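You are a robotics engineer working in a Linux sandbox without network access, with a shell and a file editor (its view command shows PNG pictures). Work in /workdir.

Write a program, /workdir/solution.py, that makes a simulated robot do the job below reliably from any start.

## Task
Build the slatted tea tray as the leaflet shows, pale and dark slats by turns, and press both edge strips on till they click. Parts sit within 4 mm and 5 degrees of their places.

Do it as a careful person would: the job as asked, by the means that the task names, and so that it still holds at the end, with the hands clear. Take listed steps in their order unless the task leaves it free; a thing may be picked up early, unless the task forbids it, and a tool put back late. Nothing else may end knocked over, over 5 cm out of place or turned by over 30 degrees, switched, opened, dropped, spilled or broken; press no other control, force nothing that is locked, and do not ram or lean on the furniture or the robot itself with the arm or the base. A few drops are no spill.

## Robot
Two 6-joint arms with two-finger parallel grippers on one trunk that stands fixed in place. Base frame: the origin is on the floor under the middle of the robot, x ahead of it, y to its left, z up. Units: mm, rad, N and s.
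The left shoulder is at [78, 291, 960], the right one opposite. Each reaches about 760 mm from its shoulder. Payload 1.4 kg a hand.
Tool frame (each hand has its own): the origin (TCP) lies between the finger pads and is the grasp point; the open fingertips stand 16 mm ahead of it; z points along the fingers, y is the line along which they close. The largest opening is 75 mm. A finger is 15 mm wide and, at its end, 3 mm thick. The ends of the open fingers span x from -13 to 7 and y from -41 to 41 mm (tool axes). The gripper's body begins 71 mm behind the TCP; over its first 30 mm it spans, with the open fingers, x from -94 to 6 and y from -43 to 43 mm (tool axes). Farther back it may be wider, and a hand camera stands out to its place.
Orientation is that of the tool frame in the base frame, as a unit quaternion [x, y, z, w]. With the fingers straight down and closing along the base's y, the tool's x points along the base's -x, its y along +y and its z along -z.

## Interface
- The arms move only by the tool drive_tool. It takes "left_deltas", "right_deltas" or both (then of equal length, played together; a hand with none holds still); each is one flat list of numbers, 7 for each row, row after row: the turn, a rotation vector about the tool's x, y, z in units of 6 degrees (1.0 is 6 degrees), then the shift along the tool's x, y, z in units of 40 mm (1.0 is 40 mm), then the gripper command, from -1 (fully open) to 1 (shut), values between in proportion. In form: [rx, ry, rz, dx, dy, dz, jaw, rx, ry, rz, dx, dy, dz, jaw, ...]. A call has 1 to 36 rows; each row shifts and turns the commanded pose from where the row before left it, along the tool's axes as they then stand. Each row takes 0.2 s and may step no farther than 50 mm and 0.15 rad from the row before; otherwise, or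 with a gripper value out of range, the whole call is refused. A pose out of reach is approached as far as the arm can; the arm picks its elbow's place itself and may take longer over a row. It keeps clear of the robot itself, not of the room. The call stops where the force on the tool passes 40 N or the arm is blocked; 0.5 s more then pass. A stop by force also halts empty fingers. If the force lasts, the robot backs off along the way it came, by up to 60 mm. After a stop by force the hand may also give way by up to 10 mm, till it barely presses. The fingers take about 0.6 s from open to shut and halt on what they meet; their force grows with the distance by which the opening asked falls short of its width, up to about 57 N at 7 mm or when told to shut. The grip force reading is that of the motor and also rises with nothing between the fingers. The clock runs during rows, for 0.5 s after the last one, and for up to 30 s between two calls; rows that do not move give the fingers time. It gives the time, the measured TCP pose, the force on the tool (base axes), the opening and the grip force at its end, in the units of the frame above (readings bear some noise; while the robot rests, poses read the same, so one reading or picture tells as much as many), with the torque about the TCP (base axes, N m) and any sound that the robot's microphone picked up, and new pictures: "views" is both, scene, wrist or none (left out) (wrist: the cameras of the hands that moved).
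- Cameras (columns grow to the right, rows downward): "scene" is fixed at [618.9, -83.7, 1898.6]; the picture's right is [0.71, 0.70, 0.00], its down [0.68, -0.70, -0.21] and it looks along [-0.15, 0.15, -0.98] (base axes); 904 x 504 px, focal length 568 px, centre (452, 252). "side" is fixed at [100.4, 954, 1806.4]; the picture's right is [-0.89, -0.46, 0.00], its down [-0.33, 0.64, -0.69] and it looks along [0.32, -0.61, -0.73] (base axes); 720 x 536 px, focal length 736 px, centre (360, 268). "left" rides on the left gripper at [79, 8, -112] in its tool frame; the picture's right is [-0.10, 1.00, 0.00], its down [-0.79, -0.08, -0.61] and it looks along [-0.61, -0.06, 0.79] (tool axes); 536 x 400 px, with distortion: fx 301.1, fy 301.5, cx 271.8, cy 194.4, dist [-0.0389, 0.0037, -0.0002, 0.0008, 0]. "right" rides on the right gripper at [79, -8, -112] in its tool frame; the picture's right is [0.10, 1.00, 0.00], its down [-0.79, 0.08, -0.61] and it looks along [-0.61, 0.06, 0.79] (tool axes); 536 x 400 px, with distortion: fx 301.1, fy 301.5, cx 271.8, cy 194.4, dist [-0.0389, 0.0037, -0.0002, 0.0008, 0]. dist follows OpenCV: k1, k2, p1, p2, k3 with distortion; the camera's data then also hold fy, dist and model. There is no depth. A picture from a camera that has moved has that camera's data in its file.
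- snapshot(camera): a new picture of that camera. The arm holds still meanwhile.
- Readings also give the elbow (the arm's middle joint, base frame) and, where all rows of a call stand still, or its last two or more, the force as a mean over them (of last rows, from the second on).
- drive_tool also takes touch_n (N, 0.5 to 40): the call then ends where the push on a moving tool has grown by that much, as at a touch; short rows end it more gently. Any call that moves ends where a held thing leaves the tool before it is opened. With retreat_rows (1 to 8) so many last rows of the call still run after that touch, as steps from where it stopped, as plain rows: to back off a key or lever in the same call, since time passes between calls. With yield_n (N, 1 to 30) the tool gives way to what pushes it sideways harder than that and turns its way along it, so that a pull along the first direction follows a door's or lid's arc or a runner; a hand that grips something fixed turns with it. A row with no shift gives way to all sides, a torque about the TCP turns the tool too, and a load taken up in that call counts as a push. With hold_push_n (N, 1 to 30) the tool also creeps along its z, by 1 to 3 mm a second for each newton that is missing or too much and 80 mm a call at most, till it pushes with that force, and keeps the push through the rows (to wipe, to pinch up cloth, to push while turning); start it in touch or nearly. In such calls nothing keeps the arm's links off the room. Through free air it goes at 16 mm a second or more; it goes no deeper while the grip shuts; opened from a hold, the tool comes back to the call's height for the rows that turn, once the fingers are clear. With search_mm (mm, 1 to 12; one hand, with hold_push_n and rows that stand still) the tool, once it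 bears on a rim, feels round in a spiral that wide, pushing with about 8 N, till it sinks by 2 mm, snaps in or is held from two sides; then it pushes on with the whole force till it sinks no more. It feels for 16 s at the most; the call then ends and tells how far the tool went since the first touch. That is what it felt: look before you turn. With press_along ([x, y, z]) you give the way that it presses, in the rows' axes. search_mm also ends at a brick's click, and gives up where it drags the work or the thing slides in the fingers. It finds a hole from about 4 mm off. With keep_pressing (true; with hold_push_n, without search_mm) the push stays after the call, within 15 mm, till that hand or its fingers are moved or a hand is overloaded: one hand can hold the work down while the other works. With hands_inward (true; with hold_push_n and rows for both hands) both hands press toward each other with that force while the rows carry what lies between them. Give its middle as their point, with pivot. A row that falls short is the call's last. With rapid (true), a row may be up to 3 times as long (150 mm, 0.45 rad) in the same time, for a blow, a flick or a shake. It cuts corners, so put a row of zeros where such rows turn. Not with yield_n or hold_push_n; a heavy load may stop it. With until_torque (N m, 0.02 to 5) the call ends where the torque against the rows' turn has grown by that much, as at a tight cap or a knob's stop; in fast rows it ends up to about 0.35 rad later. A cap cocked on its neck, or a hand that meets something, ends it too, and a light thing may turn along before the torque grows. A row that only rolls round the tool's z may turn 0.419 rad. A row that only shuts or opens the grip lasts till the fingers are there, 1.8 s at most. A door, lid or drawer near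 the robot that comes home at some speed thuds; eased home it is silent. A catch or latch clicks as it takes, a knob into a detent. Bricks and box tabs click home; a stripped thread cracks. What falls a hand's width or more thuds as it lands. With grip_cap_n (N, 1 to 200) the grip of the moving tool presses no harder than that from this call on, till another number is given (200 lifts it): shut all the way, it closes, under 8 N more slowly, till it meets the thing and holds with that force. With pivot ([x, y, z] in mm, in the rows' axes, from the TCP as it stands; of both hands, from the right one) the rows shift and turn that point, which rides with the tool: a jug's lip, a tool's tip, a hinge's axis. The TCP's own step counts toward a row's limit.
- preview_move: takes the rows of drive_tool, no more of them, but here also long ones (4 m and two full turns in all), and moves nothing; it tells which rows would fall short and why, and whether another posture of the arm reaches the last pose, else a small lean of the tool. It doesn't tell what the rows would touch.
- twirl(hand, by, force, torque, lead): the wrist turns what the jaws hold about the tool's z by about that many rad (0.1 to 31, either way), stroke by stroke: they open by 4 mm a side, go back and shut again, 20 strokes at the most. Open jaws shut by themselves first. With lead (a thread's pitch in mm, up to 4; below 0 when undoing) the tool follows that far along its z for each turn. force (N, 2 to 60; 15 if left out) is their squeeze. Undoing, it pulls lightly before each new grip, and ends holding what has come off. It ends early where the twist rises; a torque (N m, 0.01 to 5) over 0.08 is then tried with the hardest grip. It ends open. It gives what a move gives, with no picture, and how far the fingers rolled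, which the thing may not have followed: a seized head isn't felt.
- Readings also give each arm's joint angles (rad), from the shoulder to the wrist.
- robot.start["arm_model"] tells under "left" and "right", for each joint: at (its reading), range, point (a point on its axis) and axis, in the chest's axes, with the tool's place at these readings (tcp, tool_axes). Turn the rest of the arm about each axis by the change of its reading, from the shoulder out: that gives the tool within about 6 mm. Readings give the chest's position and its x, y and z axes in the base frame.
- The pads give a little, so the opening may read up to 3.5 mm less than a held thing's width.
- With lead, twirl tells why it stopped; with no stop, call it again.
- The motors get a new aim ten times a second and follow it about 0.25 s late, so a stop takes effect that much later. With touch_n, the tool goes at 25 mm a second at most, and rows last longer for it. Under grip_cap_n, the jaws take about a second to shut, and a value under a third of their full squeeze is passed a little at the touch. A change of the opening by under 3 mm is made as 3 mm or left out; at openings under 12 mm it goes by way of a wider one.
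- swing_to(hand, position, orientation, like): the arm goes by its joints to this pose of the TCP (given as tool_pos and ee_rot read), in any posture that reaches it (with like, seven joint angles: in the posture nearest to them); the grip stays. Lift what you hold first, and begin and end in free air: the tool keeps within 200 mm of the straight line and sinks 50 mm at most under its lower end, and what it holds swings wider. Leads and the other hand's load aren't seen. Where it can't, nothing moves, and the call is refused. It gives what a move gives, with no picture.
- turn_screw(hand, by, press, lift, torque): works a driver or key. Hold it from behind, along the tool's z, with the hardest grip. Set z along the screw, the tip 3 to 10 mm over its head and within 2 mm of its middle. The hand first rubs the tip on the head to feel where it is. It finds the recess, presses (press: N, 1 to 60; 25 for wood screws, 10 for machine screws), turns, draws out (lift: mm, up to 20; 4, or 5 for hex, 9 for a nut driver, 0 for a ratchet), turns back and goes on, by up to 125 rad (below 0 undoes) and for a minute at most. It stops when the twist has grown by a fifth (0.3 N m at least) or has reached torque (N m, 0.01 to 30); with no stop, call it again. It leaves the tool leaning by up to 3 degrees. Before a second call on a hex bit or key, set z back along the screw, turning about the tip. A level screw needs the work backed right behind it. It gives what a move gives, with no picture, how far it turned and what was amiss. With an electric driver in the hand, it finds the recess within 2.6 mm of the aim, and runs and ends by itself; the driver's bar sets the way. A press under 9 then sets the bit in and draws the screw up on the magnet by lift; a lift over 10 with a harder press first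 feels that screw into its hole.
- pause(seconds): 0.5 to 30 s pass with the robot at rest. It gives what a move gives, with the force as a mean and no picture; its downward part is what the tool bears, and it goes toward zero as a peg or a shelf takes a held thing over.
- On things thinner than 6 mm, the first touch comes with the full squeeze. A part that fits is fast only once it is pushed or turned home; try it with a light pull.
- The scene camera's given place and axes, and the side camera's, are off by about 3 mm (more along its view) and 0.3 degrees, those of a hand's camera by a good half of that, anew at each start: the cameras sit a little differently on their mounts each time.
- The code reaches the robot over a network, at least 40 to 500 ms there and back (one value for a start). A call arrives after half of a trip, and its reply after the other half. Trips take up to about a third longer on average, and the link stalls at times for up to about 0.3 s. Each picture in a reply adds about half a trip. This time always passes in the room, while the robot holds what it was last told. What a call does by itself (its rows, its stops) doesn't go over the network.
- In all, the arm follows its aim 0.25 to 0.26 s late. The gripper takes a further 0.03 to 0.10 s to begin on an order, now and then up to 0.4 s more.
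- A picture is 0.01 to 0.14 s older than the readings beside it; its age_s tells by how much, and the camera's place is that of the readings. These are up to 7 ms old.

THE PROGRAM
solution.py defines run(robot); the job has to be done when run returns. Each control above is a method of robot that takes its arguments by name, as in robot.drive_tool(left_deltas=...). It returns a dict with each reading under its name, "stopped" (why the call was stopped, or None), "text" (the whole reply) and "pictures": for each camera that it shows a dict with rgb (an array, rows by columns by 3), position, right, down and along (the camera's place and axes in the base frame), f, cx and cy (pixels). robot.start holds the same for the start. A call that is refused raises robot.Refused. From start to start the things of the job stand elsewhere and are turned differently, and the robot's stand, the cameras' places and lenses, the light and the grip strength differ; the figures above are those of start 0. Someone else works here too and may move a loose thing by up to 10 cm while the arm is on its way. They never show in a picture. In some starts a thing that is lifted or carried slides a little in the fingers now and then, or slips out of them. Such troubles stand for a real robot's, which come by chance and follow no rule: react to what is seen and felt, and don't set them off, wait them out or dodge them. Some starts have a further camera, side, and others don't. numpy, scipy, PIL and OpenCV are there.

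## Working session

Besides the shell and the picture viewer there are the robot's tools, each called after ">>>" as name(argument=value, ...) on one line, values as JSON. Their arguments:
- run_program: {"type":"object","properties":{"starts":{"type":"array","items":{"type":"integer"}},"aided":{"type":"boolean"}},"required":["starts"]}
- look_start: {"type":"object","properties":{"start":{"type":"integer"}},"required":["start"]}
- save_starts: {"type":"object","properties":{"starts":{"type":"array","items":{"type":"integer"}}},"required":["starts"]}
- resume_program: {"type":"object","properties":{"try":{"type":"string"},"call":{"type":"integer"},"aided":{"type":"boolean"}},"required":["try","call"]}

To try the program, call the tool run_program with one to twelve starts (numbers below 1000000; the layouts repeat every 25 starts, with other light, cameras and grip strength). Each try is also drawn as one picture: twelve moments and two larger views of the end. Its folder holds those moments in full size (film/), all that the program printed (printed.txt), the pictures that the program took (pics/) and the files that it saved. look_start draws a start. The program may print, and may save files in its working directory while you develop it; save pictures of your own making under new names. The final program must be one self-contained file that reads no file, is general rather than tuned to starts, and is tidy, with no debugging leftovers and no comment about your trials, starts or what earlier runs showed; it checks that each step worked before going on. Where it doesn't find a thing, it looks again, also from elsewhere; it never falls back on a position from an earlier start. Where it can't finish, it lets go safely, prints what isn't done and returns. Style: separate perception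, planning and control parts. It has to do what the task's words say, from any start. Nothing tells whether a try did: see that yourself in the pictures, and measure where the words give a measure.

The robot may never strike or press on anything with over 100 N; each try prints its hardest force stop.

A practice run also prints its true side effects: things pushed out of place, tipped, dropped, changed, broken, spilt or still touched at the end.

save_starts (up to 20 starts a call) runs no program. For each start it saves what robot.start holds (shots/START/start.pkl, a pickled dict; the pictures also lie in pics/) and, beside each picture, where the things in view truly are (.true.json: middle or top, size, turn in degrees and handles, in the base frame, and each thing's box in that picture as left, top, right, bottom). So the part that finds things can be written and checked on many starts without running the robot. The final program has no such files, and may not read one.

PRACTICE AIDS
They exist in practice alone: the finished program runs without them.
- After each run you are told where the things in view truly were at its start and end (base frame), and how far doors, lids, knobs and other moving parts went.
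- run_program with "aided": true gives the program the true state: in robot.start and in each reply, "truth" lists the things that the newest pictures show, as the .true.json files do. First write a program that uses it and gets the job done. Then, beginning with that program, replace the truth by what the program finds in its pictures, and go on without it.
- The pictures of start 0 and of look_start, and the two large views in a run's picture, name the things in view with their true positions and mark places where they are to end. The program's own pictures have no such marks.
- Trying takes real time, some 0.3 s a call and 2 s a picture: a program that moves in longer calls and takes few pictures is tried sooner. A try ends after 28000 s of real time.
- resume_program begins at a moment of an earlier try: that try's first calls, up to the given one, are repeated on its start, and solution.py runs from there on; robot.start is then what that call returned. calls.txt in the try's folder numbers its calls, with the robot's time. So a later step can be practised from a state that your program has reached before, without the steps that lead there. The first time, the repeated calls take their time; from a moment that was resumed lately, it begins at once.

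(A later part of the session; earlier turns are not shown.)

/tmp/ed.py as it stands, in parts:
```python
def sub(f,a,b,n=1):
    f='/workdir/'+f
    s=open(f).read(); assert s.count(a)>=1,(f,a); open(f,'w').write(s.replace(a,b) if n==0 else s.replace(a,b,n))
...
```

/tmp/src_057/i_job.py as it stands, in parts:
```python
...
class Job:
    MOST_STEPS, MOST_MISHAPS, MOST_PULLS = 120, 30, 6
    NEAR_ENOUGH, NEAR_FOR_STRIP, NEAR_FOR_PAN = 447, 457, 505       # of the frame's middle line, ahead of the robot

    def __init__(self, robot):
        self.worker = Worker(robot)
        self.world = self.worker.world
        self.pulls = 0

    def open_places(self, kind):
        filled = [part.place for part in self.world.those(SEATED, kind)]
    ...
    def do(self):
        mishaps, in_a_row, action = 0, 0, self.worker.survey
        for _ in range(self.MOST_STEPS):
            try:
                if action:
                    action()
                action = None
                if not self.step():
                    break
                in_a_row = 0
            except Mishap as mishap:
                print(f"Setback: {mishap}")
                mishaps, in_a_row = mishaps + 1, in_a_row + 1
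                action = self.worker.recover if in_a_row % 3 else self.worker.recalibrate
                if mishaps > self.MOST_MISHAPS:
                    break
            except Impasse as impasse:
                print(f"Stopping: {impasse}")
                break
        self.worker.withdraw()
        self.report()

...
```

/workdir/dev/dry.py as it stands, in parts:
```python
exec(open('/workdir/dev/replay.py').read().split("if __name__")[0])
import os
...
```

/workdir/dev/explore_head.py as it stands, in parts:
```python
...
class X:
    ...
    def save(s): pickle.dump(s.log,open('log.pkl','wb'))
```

>>> resume_program(try="059_start201", call=495)

```text
start 201: the program ran to its end; ended at 897 s after 4 calls; force stops 0; side effects: tt strip1 on the floor; picture: runs/061_start201/film.png
truly, at the start (base frame, mm): tea tray frame middle [568.0, 3.0, 775.0], turned -93.0 degrees; drip pan middle [516.0, 352.0, 751.0], turned 2.0 degrees; notched bearer middle [523.0, 226.0, 750.0], turned -4.0 degrees; notched bearer middle [499.0, 182.0, 750.0], turned -1.0 degrees; pale slat middle [346.0, -309.0, 746.0], turned 74.0 degrees; dark slat middle [572.0, -237.0, 746.0], turned -87.0 degrees; pale slat middle [407.0, -288.0, 746.0], turned -89.0 degrees; dark slat middle [645.0, -276.0, 746.0], turned -91.0 degrees; pale slat middle [455.0, -342.0, 746.0], turned 84.0 degrees; dark slat middle [763.0, -256.0, 746.0], turned 98.0 degrees; pale slat middle [512.0, -244.0, 746.0], turned -98.0 degrees; edge strip middle [353.0, -8.0, 746.0], turned -95.0 degrees; edge strip middle [417.0, -2.0, 746.0], turned -89.0 degrees
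truly, at the end (base frame, mm): tea tray frame middle [422.0, -2.0, 775.0], turned -89.0 degrees; drip pan middle [424.0, -2.0, 763.0], turned -89.0 degrees; notched bearer middle [381.0, -4.0, 786.0], turned -89.0 degrees; notched bearer middle [462.0, -2.0, 786.0], turned -89.0 degrees; pale slat middle [424.0, -113.0, 794.0], turned 1.0 degrees; dark slat middle [423.0, -76.0, 794.0], turned -179.0 degrees; pale slat middle [422.0, -39.0, 794.0], turned 1.0 degrees; dark slat middle [423.0, -2.0, 794.0], turned 1.0 degrees; pale slat middle [421.0, 34.0, 794.0], turned 1.0 degrees; dark slat middle [421.0, 72.0, 794.0], turned -178.0 degrees; pale slat middle [419.0, 109.0, 794.0], turned -179.0 degrees; edge strip middle [507.0, 291.0, 746.0], turned 0.0 degrees; edge strip middle [-16.0, 492.0, 6.0], turned 82.0 degrees; short upright middle [457.0, 480.0, 790.0], turned -90.0 degrees; short upright middle [457.0, 540.0, 790.0], turned -90.0 degrees; short upright middle [457.0, 600.0, 790.0], turned -90.0 degrees
t: 893.3
left_tool_pos: [350.9, 488.1, 874.0]
left_ee_rot: [-0.688, 0.72, 0.081, 0.049]
left_wrist_force: [-1.4, -1.3, -1.7]
left_ft_torque: [0.01, -0.09, -0.06]
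left_opening: 0.0
left_gripper_force: 39.9
left_joint angles: [-0.59, 0.382, 0.0, 1.775, 0.915, 1.747, 0.929]
left_elbow: [159.0, 366.0, 1204.8]
left joints allow a turn about the tool's z of: [3.142, -1.047]
heard: thud
stopped in row 8 (left hand): the held thing left the tool; the commanded pose is now the measured one
None [350.8, 488.3, 873.9]
```

```bash
cd /workdir; cp /tmp/solution_058.py solution.py; md5sum solution.py; ls runs/060_start201/pics runs/061_start201/pics | grep png | tr '\n' ' '
```

```text
7312bdb1b03161bdb5bde61ca8089295  solution.py
547_scene.png 548_side.png 549_left.png 549_scene.png 550_left.png 552_scene.png 
```

```bash
cd /workdir; cat > /tmp/e2.py <<'EOF'
import sys; sys.path.insert(0,'/workdir/dev')
from ed import *
sub('src/i_job.py','''    MOST_STEPS, MOST_MISHAPS, MOST_PULLS = 120, 30, 6
''','''    MOST_STEPS, MOST_MISHAPS, MOST_IN_A_ROW, MOST_PULLS = 120, 30, 9, 6
''')
sub('src/i_job.py','''                if mishaps > self.MOST_MISHAPS:
''','''                if mishaps > self.MOST_MISHAPS or in_a_row > self.MOST_IN_A_ROW:
''')
EOF
python3 /tmp/e2.py; python3 dev/build.py; python3 dev/lint.py; diff /tmp/solution_058.py solution.py; cp solution.py /tmp/solution_062.py; md5sum solution.py
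```

```text
2536 lines
unused ['_', '__len__', 'run']
undefined []
long []
2425c2425
<     MOST_STEPS, MOST_MISHAPS, MOST_PULLS = 120, 30, 6
---
>     MOST_STEPS, MOST_MISHAPS, MOST_IN_A_ROW, MOST_PULLS = 120, 30, 9, 6
2519c2519
<                 if mishaps > self.MOST_MISHAPS:
---
>                 if mishaps > self.MOST_MISHAPS or in_a_row > self.MOST_IN_A_ROW:
3e3b2adf74ff6293c37c99aac0bf60c0  solution.py
```

>>> run_program(starts=[210,213,214,216,218,220,222,226,227,230])

```text
start 210: the program ran to its end; ended at 1064 s after 587 calls; force stops 0; side effects: none; picture: runs/062_start210/film.png
truly, at the start (base frame, mm): tea tray frame middle [547.0, 37.0, 775.0], turned -87.0 degrees; drip pan middle [543.0, 394.0, 751.0], turned 1.0 degrees; notched bearer middle [538.0, 276.0, 750.0], turned -3.0 degrees; notched bearer middle [461.0, 238.0, 750.0], turned 1.0 degrees; pale slat middle [342.0, -223.0, 746.0], turned -86.0 degrees; dark slat middle [560.0, -213.0, 746.0], turned -90.0 degrees; pale slat middle [407.0, -252.0, 746.0], turned -99.0 degrees; dark slat middle [615.0, -220.0, 746.0], turned -80.0 degrees; pale slat middle [457.0, -234.0, 746.0], turned -90.0 degrees; dark slat middle [684.0, -220.0, 746.0], turned 105.0 degrees; pale slat middle [504.0, -237.0, 746.0], turned -92.0 degrees; edge strip middle [337.0, 59.0, 746.0], turned -100.0 degrees; edge strip middle [411.0, 45.0, 746.0], turned -90.0 degrees
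truly, at the end (base frame, mm): tea tray frame middle [425.0, 35.0, 775.0], turned -89.0 degrees; drip pan middle [426.0, 34.0, 763.0], turned -90.0 degrees; notched bearer middle [465.0, 35.0, 786.0], turned -89.0 degrees; notched bearer middle [385.0, 34.0, 786.0], turned -90.0 degrees; pale slat middle [426.0, -3.0, 794.0], turned 0.0 degrees; dark slat middle [424.0, -40.0, 794.0], turned -180.0 degrees; pale slat middle [425.0, -76.0, 794.0], turned -179.0 degrees; dark slat middle [425.0, 34.0, 794.0], turned 1.0 degrees; pale slat middle [423.0, 145.0, 794.0], turned -179.0 degrees; dark slat middle [423.0, 109.0, 794.0], turned -179.0 degrees; pale slat middle [425.0, 71.0, 794.0], turned -179.0 degrees; edge strip middle [349.0, 34.0, 807.0], turned -90.0 degrees; edge strip middle [501.0, 35.0, 807.0], turned -89.0 degrees; short upright middle [457.0, 530.0, 790.0], turned -90.0 degrees; short upright middle [457.0, 590.0, 790.0], turned -90.0 degrees; short upright middle [457.0, 650.0, 790.0], turned -90.0 degrees
Setback: left arm: the edge strip slipped out
The tray is built.

start 213: the program ran to its end; ended at 909 s after 596 calls; force stops 0; side effects: none; picture: runs/062_start213/film.png
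truly, at the start (base frame, mm): tea tray frame middle [564.0, -10.0, 775.0], turned -99.0 degrees; drip pan middle [575.0, 352.0, 751.0], turned 6.0 degrees; notched bearer middle [531.0, 233.0, 750.0], turned -6.0 degrees; notched bearer middle [515.0, 185.0, 750.0], turned 0.0 degrees; pale slat middle [345.0, -289.0, 746.0], turned -86.0 degrees; dark slat middle [560.0, -288.0, 746.0], turned -92.0 degrees; pale slat middle [416.0, -266.0, 746.0], turned -89.0 degrees; dark slat middle [606.0, -287.0, 746.0], turned -90.0 degrees; pale slat middle [459.0, -289.0, 746.0], turned -90.0 degrees; dark slat middle [752.0, -313.0, 746.0], turned -121.0 degrees; pale slat middle [508.0, -279.0, 746.0], turned -85.0 degrees; edge strip middle [353.0, -17.0, 746.0], turned -89.0 degrees; edge strip middle [408.0, -19.0, 746.0], turned -91.0 degrees
truly, at the end (base frame, mm): tea tray frame middle [430.0, -3.0, 775.0], turned -90.0 degrees; drip pan middle [431.0, -2.0, 763.0], turned -90.0 degrees; notched bearer middle [390.0, -3.0, 786.0], turned -90.0 degrees; notched bearer middle [470.0, -2.0, 786.0], turned -90.0 degrees; pale slat middle [429.0, -114.0, 794.0], turned 1.0 degrees; dark slat middle [429.0, -3.0, 794.0], turned 0.0 degrees; pale slat middle [429.0, 108.0, 794.0], turned 1.0 degrees; dark slat middle [429.0, -77.0, 794.0], turned 1.0 degrees; pale slat middle [429.0, -40.0, 794.0], turned 0.0 degrees; dark slat middle [430.0, 71.0, 794.0], turned -180.0 degrees; pale slat middle [429.0, 34.0, 794.0], turned 1.0 degrees; edge strip middle [354.0, -3.0, 807.0], turned -90.0 degrees; edge strip middle [506.0, -3.0, 807.0], turned -90.0 degrees; short upright middle [457.0, 540.0, 790.0], turned -90.0 degrees; short upright middle [457.0, 480.0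, 790.0], turned -90.0 degrees; short upright middle [457.0, 600.0, 790.0], turned -90.0 degrees
Setback: the edge strip is not where it was
The tray is built.

start 214: the program ran to its end; ended at 1106 s after 680 calls; force stops 0; side effects: none; picture: runs/062_start214/film.png
truly, at the start (base frame, mm): tea tray frame middle [582.0, 18.0, 775.0], turned 96.0 degrees; drip pan middle [542.0, 400.0, 751.0], turned 4.0 degrees; notched bearer middle [500.0, 285.0, 750.0], turned 5.0 degrees; notched bearer middle [476.0, 222.0, 750.0], turned 7.0 degrees; pale slat middle [353.0, -239.0, 746.0], turned -98.0 degrees; dark slat middle [566.0, -251.0, 746.0], turned -91.0 degrees; pale slat middle [415.0, -258.0, 746.0], turned -92.0 degrees; dark slat middle [617.0, -261.0, 746.0], turned -95.0 degrees; pale slat middle [462.0, -231.0, 746.0], turned -89.0 degrees; dark slat middle [774.0, -185.0, 746.0], turned -173.0 degrees; pale slat middle [522.0, -240.0, 746.0], turned -91.0 degrees; edge strip middle [359.0, 34.0, 746.0], turned -90.0 degrees; edge strip middle [408.0, 28.0, 746.0], turned -90.0 degrees; short upright middle [457.0, 530.0, 790.0], turned -90.0 degrees; short upright middle [457.0, 590.0, 790.0], turned -90.0 degrees; short upright middle [457.0, 650.0, 790.0], turned -90.0 degrees
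truly, at the end (base frame, mm): tea tray frame middle [418.0, 12.0, 775.0], turned 90.0 degrees; drip pan middle [420.0, 13.0, 763.0], turned -90.0 degrees; notched bearer middle [459.0, 12.0, 786.0], turned -90.0 degrees; notched bearer middle [378.0, 11.0, 786.0], turned -90.0 degrees; pale slat middle [417.0, -26.0, 794.0], turned 180.0 degrees; dark slat middle [417.0, 12.0, 794.0], turned 0.0 degrees; pale slat middle [417.0, -99.0, 794.0], turned 0.0 degrees; dark slat middle [417.0, 85.0, 794.0], turned -180.0 degrees; pale slat middle [417.0, 49.0, 794.0], turned 0.0 degrees; dark slat middle [419.0, -62.0, 794.0], turned -180.0 degrees; pale slat middle [417.0, 122.0, 794.0], turned -180.0 degrees; edge strip middle [494.0, 12.0, 807.0], turned -90.0 degrees; edge strip middle [342.0, 12.0, 807.0], turned -90.0 degrees; short upright middle [457.0, 530.0, 790.0], turned -90.0 degrees; short upright middle [457.0, 590.0, 790.0], turned -90.0 degrees; short upright middle [457.0, 650.0, 790.0], turned -90.0 degrees
The tray is built.

start 216: the program ran to its end; ended at 902 s after 579 calls; force stops 0; side effects: none; picture: runs/062_start216/film.png
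truly, at the start (base frame, mm): tea tray frame middle [554.0, 51.0, 775.0], turned -90.0 degrees; drip pan middle [489.0, 390.0, 751.0], turned 7.0 degrees; notched bearer middle [475.0, 268.0, 750.0], turned 2.0 degrees; notched bearer middle [515.0, 235.0, 750.0], turned 0.0 degrees; pale slat middle [340.0, -177.0, 746.0], turned -109.0 degrees; dark slat middle [557.0, -234.0, 746.0], turned -90.0 degrees; pale slat middle [407.0, -276.0, 746.0], turned -90.0 degrees; dark slat middle [665.0, -177.0, 746.0], turned 142.0 degrees; pale slat middle [453.0, -191.0, 746.0], turned -90.0 degrees; dark slat middle [720.0, -312.0, 746.0], turned 44.0 degrees; pale slat middle [498.0, -213.0, 746.0], turned -94.0 degrees; edge strip middle [335.0, 78.0, 746.0], turned -91.0 degrees; edge strip middle [388.0, 61.0, 746.0], turned -87.0 degrees
truly, at the end (base frame, mm): tea tray frame middle [429.0, 46.0, 775.0], turned -89.0 degrees; drip pan middle [429.0, 47.0, 763.0], turned -89.0 degrees; notched bearer middle [468.0, 46.0, 786.0], turned -89.0 degrees; notched bearer middle [388.0, 45.0, 786.0], turned -89.0 degrees; pale slat middle [427.0, 82.0, 794.0], turned -180.0 degrees; dark slat middle [428.0, -29.0, 794.0], turned 1.0 degrees; pale slat middle [429.0, 157.0, 794.0], turned 1.0 degrees; dark slat middle [428.0, 46.0, 794.0], turned -179.0 degrees; pale slat middle [429.0, -65.0, 794.0], turned -179.0 degrees; dark slat middle [426.0, 119.0, 794.0], turned 0.0 degrees; pale slat middle [428.0, 8.0, 794.0], turned -179.0 degrees; edge strip middle [505.0, 47.0, 807.0], turned -89.0 degrees; edge strip middle [353.0, 45.0, 807.0], turned -89.0 degrees; short upright middle [457.0, 530.0, 790.0], turned -90.0 degrees; short upright middle [457.0, 590.0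, 790.0], turned -90.0 degrees; short upright middle [457.0, 650.0, 790.0], turned -90.0 degrees
The tray is built.

start 218: the program ran to its end; ended at 950 s after 606 calls; force stops 0; side effects: none; picture: runs/062_start218/film.png
truly, at the start (base frame, mm): tea tray frame middle [543.0, 148.0, 775.0], turned -91.0 degrees; drip pan middle [454.0, 504.0, 751.0], turned 0.0 degrees; notched bearer middle [520.0, 399.0, 750.0], turned 1.0 degrees; notched bearer middle [555.0, 341.0, 750.0], turned -8.0 degrees; pale slat middle [337.0, -125.0, 746.0], turned -63.0 degrees; dark slat middle [550.0, -165.0, 746.0], turned -89.0 degrees; pale slat middle [407.0, -138.0, 746.0], turned -89.0 degrees; dark slat middle [609.0, -134.0, 746.0], turned -94.0 degrees; pale slat middle [453.0, -147.0, 746.0], turned -87.0 degrees; dark slat middle [686.0, -50.0, 746.0], turned -75.0 degrees; pale slat middle [497.0, -142.0, 746.0], turned -88.0 degrees; edge strip middle [343.0, 117.0, 746.0], turned -95.0 degrees; edge strip middle [411.0, 145.0, 746.0], turned -90.0 degrees
truly, at the end (base frame, mm): tea tray frame middle [421.0, 129.0, 775.0], turned -90.0 degrees; drip pan middle [423.0, 130.0, 763.0], turned -91.0 degrees; notched bearer middle [382.0, 129.0, 786.0], turned -90.0 degrees; notched bearer middle [462.0, 128.0, 786.0], turned -90.0 degrees; pale slat middle [419.0, 18.0, 794.0], turned -1.0 degrees; dark slat middle [420.0, 55.0, 794.0], turned 180.0 degrees; pale slat middle [420.0, 92.0, 794.0], turned 179.0 degrees; dark slat middle [420.0, 128.0, 794.0], turned 180.0 degrees; pale slat middle [422.0, 166.0, 794.0], turned -1.0 degrees; dark slat middle [421.0, 203.0, 794.0], turned -1.0 degrees; pale slat middle [422.0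, 239.0, 794.0], turned 179.0 degrees; edge strip middle [497.0, 129.0, 807.0], turned -90.0 degrees; edge strip middle [345.0, 130.0, 807.0], turned -90.0 degrees; short upright middle [457.0, 630.0, 790.0], turned -90.0 degrees; short upright middle [457.0, 690.0, 790.0], turned -90.0 degrees; short upright middle [457.0, 750.0, 790.0], turned -90.0 degrees
The tray is built.

start 220: the program ran to its end; ended at 1131 s after 711 calls; force stops 0; side effects: none; picture: runs/062_start220/film.png
truly, at the start (base frame, mm): tea tray frame middle [643.0, 108.0, 775.0], turned -93.0 degrees; drip pan middle [544.0, 447.0, 751.0], turned 3.0 degrees; notched bearer middle [506.0, 338.0, 750.0], turned 0.0 degrees; notched bearer middle [513.0, 294.0, 750.0], turned -4.0 degrees; pale slat middle [383.0, -209.0, 746.0], turned -93.0 degrees; dark slat middle [579.0, -210.0, 746.0], turned -106.0 degrees; pale slat middle [462.0, -214.0, 746.0], turned -88.0 degrees; dark slat middle [688.0, -171.0, 746.0], turned -96.0 degrees; pale slat middle [507.0, -184.0, 746.0], turned -90.0 degrees; dark slat middle [770.0, -226.0, 746.0], turned 93.0 degrees; pale slat middle [563.0, -85.0, 746.0], turned 2.0 degrees; edge strip middle [389.0, 73.0, 746.0], turned -88.0 degrees; edge strip middle [463.0, 95.0, 746.0], turned -89.0 degrees
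truly, at the end (base frame, mm): tea tray frame middle [451.0, 98.0, 775.0], turned -90.0 degrees; drip pan middle [453.0, 97.0, 763.0], turned -90.0 degrees; notched bearer middle [411.0, 98.0, 786.0], turned -90.0 degrees; notched bearer middle [492.0, 97.0, 786.0], turned -90.0 degrees; pale slat middle [450.0, -13.0, 794.0], turned 180.0 degrees; dark slat middle [450.0, 24.0, 794.0], turned -180.0 degrees; pale slat middle [450.0, 61.0, 794.0], turned 179.0 degrees; dark slat middle [450.0, 98.0, 794.0], turned 180.0 degrees; pale slat middle [450.0, 135.0, 794.0], turned 179.0 degrees; dark slat middle [451.0, 172.0, 794.0], turned 179.0 degrees; pale slat middle [451.0, 208.0, 794.0], turned -1.0 degrees; edge strip middle [527.0, 97.0, 807.0], turned -90.0 degrees; edge strip middle [375.0, 98.0, 807.0], turned -90.0 degrees; short upright middle [507.0, 580.0, 790.0], turned -90.0 degrees; short upright middle [507.0, 640.0, 790.0], turned -90.0 degrees; short upright middle [507.0, 700.0, 790.0], turned -90.0 degrees
The tray is built.

start 222: the program ran to its end; ended at 1004 s after 638 calls; force stops 0; side effects: none; picture: runs/062_start222/film.png
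truly, at the start (base frame, mm): tea tray frame middle [572.0, 61.0, 775.0], turned -90.0 degrees; drip pan middle [462.0, 394.0, 751.0], turned 5.0 degrees; notched bearer middle [521.0, 287.0, 750.0], turned -1.0 degrees; notched bearer middle [529.0, 242.0, 750.0], turned 2.0 degrees; pale slat middle [333.0, -220.0, 746.0], turned -97.0 degrees; dark slat middle [554.0, -219.0, 746.0], turned -88.0 degrees; pale slat middle [397.0, -255.0, 746.0], turned -84.0 degrees; dark slat middle [645.0, -155.0, 746.0], turned 140.0 degrees; pale slat middle [454.0, -230.0, 746.0], turned -93.0 degrees; dark slat middle [795.0, -273.0, 746.0], turned 83.0 degrees; pale slat middle [500.0, -255.0, 746.0], turned 87.0 degrees; edge strip middle [337.0, 33.0, 746.0], turned -94.0 degrees; edge strip middle [421.0, 17.0, 746.0], turned -101.0 degrees
truly, at the end (base frame, mm): tea tray frame middle [420.0, 53.0, 775.0], turned -90.0 degrees; drip pan middle [421.0, 52.0, 763.0], turned -89.0 degrees; notched bearer middle [379.0, 52.0, 786.0], turned -90.0 degrees; notched bearer middle [460.0, 53.0, 786.0], turned -90.0 degrees; pale slat middle [418.0, 15.0, 794.0], turned -180.0 degrees; dark slat middle [419.0, -21.0, 794.0], turned 1.0 degrees; pale slat middle [420.0, -59.0, 794.0], turned 0.0 degrees; dark slat middle [419.0, 53.0, 794.0], turned -180.0 degrees; pale slat middle [418.0, 163.0, 794.0], turned -179.0 degrees; dark slat middle [420.0, 127.0, 794.0], turned 0.0 degrees; pale slat middle [419.0, 89.0, 794.0], turned 0.0 degrees; edge strip middle [496.0, 53.0, 807.0], turned -90.0 degrees; edge strip middle [344.0, 52.0, 807.0], turned -90.0 degrees; short upright middle [457.0, 530.0, 790.0], turned -90.0 degrees; short upright middle [457.0, 590.0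, 790.0], turned -90.0 degrees; short upright middle [457.0, 650.0, 790.0], turned -90.0 degrees
The tray is built.

start 226: the program ran to its end; ended at 1042 s after 633 calls; force stops 0; side effects: none; picture: runs/062_start226/film.png
truly, at the start (base frame, mm): tea tray frame middle [568.0, 3.0, 775.0], turned -93.0 degrees; drip pan middle [516.0, 352.0, 751.0], turned 2.0 degrees; notched bearer middle [523.0, 226.0, 750.0], turned -4.0 degrees; notched bearer middle [499.0, 182.0, 750.0], turned -1.0 degrees; pale slat middle [346.0, -309.0, 746.0], turned 74.0 degrees; dark slat middle [572.0, -237.0, 746.0], turned -87.0 degrees; pale slat middle [407.0, -288.0, 746.0], turned -89.0 degrees; dark slat middle [645.0, -276.0, 746.0], turned -91.0 degrees; pale slat middle [455.0, -342.0, 746.0], turned 84.0 degrees; dark slat middle [763.0, -256.0, 746.0], turned 98.0 degrees; pale slat middle [512.0, -244.0, 746.0], turned -98.0 degrees; edge strip middle [353.0, -8.0, 746.0], turned -95.0 degrees; edge strip middle [417.0, -2.0, 746.0], turned -89.0 degrees
truly, at the end (base frame, mm): tea tray frame middle [434.0, -3.0, 775.0], turned -90.0 degrees; drip pan middle [436.0, -4.0, 763.0], turned -90.0 degrees; notched bearer middle [395.0, -4.0, 786.0], turned -90.0 degrees; notched bearer middle [475.0, -3.0, 786.0], turned -90.0 degrees; pale slat middle [433.0, -114.0, 794.0], turned 0.0 degrees; dark slat middle [433.0, -3.0, 794.0], turned -179.0 degrees; pale slat middle [433.0, -40.0, 794.0], turned 0.0 degrees; dark slat middle [433.0, -77.0, 794.0], turned 1.0 degrees; pale slat middle [434.0, 34.0, 794.0], turned 1.0 degrees; dark slat middle [434.0, 71.0, 794.0], turned -179.0 degrees; pale slat middle [434.0, 108.0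, 794.0], turned -179.0 degrees; edge strip middle [510.0, -3.0, 807.0], turned -90.0 degrees; edge strip middle [358.0, -3.0, 807.0], turned -90.0 degrees; short upright middle [457.0, 540.0, 790.0], turned -90.0 degrees; short upright middle [457.0, 480.0, 790.0], turned -90.0 degrees; short upright middle [457.0, 600.0, 790.0], turned -90.0 degrees
Setback: the bearer is not where it was
The tray is built.

start 227: the program ran to its end; ended at 1462 s after 719 calls; force stops 0; side effects: none; picture: runs/062_start227/film.png
truly, at the start (base frame, mm): tea tray frame middle [573.0, 84.0, 775.0], turned -91.0 degrees; drip pan middle [450.0, 453.0, 751.0], turned -3.0 degrees; notched bearer middle [480.0, 325.0, 750.0], turned 2.0 degrees; notched bearer middle [516.0, 283.0, 750.0], turned -1.0 degrees; pale slat middle [349.0, -180.0, 746.0], turned -77.0 degrees; dark slat middle [551.0, -177.0, 746.0], turned -92.0 degrees; pale slat middle [407.0, -188.0, 746.0], turned -89.0 degrees; dark slat middle [601.0, -172.0, 746.0], turned -97.0 degrees; pale slat middle [458.0, -255.0, 746.0], turned 83.0 degrees; dark slat middle [759.0, -190.0, 746.0], turned 59.0 degrees; pale slat middle [507.0, -180.0, 746.0], turned -91.0 degrees; edge strip middle [333.0, 128.0, 746.0], turned 91.0 degrees; edge strip middle [430.0, 57.0, 746.0], turned -95.0 degrees
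truly, at the end (base frame, mm): tea tray frame middle [430.0, 80.0, 775.0], turned -89.0 degrees; drip pan middle [432.0, 80.0, 763.0], turned -90.0 degrees; notched bearer middle [471.0, 79.0, 786.0], turned -89.0 degrees; notched bearer middle [391.0, 79.0, 786.0], turned -89.0 degrees; pale slat middle [430.0, -32.0, 794.0], turned 0.0 degrees; dark slat middle [430.0, 5.0, 794.0], turned -180.0 degrees; pale slat middle [429.0, 42.0, 794.0], turned -180.0 degrees; dark slat middle [429.0, 79.0, 794.0], turned -180.0 degrees; pale slat middle [431.0, 116.0, 794.0], turned 0.0 degrees; dark slat middle [429.0, 153.0, 794.0], turned 0.0 degrees; pale slat middle [428.0, 190.0, 794.0], turned -180.0 degrees; edge strip middle [354.0, 79.0, 807.0], turned 91.0 degrees; edge strip middle [506.0, 80.0, 807.0], turned -89.0 degrees; short upright middle [457.0, 580.0, 790.0], turned -90.0 degrees; short upright middle [457.0, 640.0, 790.0], turned -90.0 degrees; short upright middle [457.0, 700.0, 790.0], turned -90.0 degrees
Setback: the edge strip is not where it was
The tray is built.

start 230: the program ran to its end; ended at 1062 s after 636 calls; force stops 0; side effects: none; picture: runs/062_start230/film.png
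truly, at the start (base frame, mm): tea tray frame middle [578.0, 133.0, 775.0], turned -91.0 degrees; drip pan middle [495.0, 497.0, 751.0], turned -4.0 degrees; notched bearer middle [541.0, 377.0, 750.0], turned 3.0 degrees; notched bearer middle [493.0, 337.0, 750.0], turned -1.0 degrees; pale slat middle [352.0, -155.0, 746.0], turned -94.0 degrees; dark slat middle [555.0, -150.0, 746.0], turned -92.0 degrees; pale slat middle [408.0, -135.0, 746.0], turned -94.0 degrees; dark slat middle [604.0, -156.0, 746.0], turned -89.0 degrees; pale slat middle [452.0, -137.0, 746.0], turned -91.0 degrees; dark slat middle [768.0, -133.0, 746.0], turned 100.0 degrees; pale slat middle [507.0, -143.0, 746.0], turned -86.0 degrees; edge strip middle [343.0, 157.0, 746.0], turned -90.0 degrees; edge strip middle [423.0, 156.0, 746.0], turned -90.0 degrees
truly, at the end (base frame, mm): tea tray frame middle [426.0, 126.0, 775.0], turned -91.0 degrees; drip pan middle [428.0, 127.0, 763.0], turned -91.0 degrees; notched bearer middle [465.0, 125.0, 786.0], turned -91.0 degrees; notched bearer middle [386.0, 126.0, 786.0], turned -91.0 degrees; pale slat middle [423.0, 14.0, 794.0], turned 179.0 degrees; dark slat middle [424.0, 51.0, 794.0], turned 179.0 degrees; pale slat middle [426.0, 162.0, 794.0], turned -1.0 degrees; dark slat middle [426.0, 126.0, 794.0], turned 179.0 degrees; pale slat middle [425.0, 89.0, 794.0], turned 179.0 degrees; dark slat middle [426.0, 199.0, 794.0], turned 179.0 degrees; pale slat middle [426.0, 236.0, 794.0], turned 179.0 degrees; edge strip middle [502.0, 125.0, 807.0], turned -91.0 degrees; edge strip middle [350.0, 127.0, 807.0], turned -91.0 degrees; short upright middle [457.0, 630.0, 790.0], turned -90.0 degrees; short upright middle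 [457.0, 690.0, 790.0], turned -90.0 degrees; tall upright middle [553.0, 630.0, 826.0], turned -90.0 degrees
Setback: left arm: the drip pan slipped out
The tray is built.
```

```bash
cd /workdir; md5sum solution.py runs/062_start230/solution.py; python3 - <<'EOF'
from PIL import Image, ImageDraw
import glob
ds=sorted(glob.glob('/workdir/runs/062_*'))
M=Image.new('RGB',(400*4,238*3))
for i,d in enumerate(ds):
    im=Image.open(d+'/film.png').convert('RGB').crop((960,400,1280,590)).resize((400,238),Image.LANCZOS)
    ImageDraw.Draw(im).text((340,2),d[-3:],fill='red'); M.paste(im,(i%4*400,i//4*238))
M.save('/tmp/ends062.png')
EOF
```

```text
3e3b2adf74ff6293c37c99aac0bf60c0  solution.py
3e3b2adf74ff6293c37c99aac0bf60c0  runs/062_start230/solution.py
```

View /tmp/ends062.png

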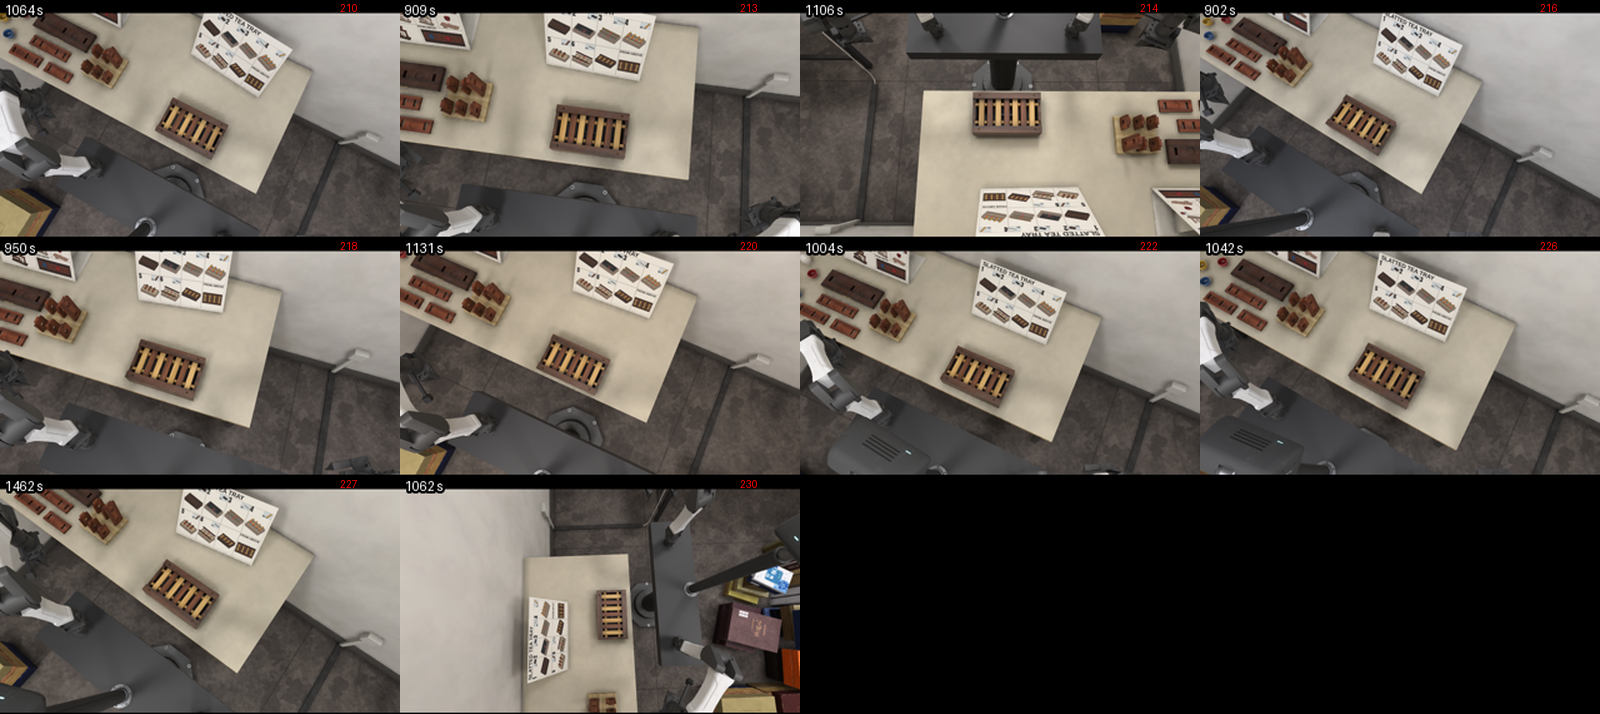

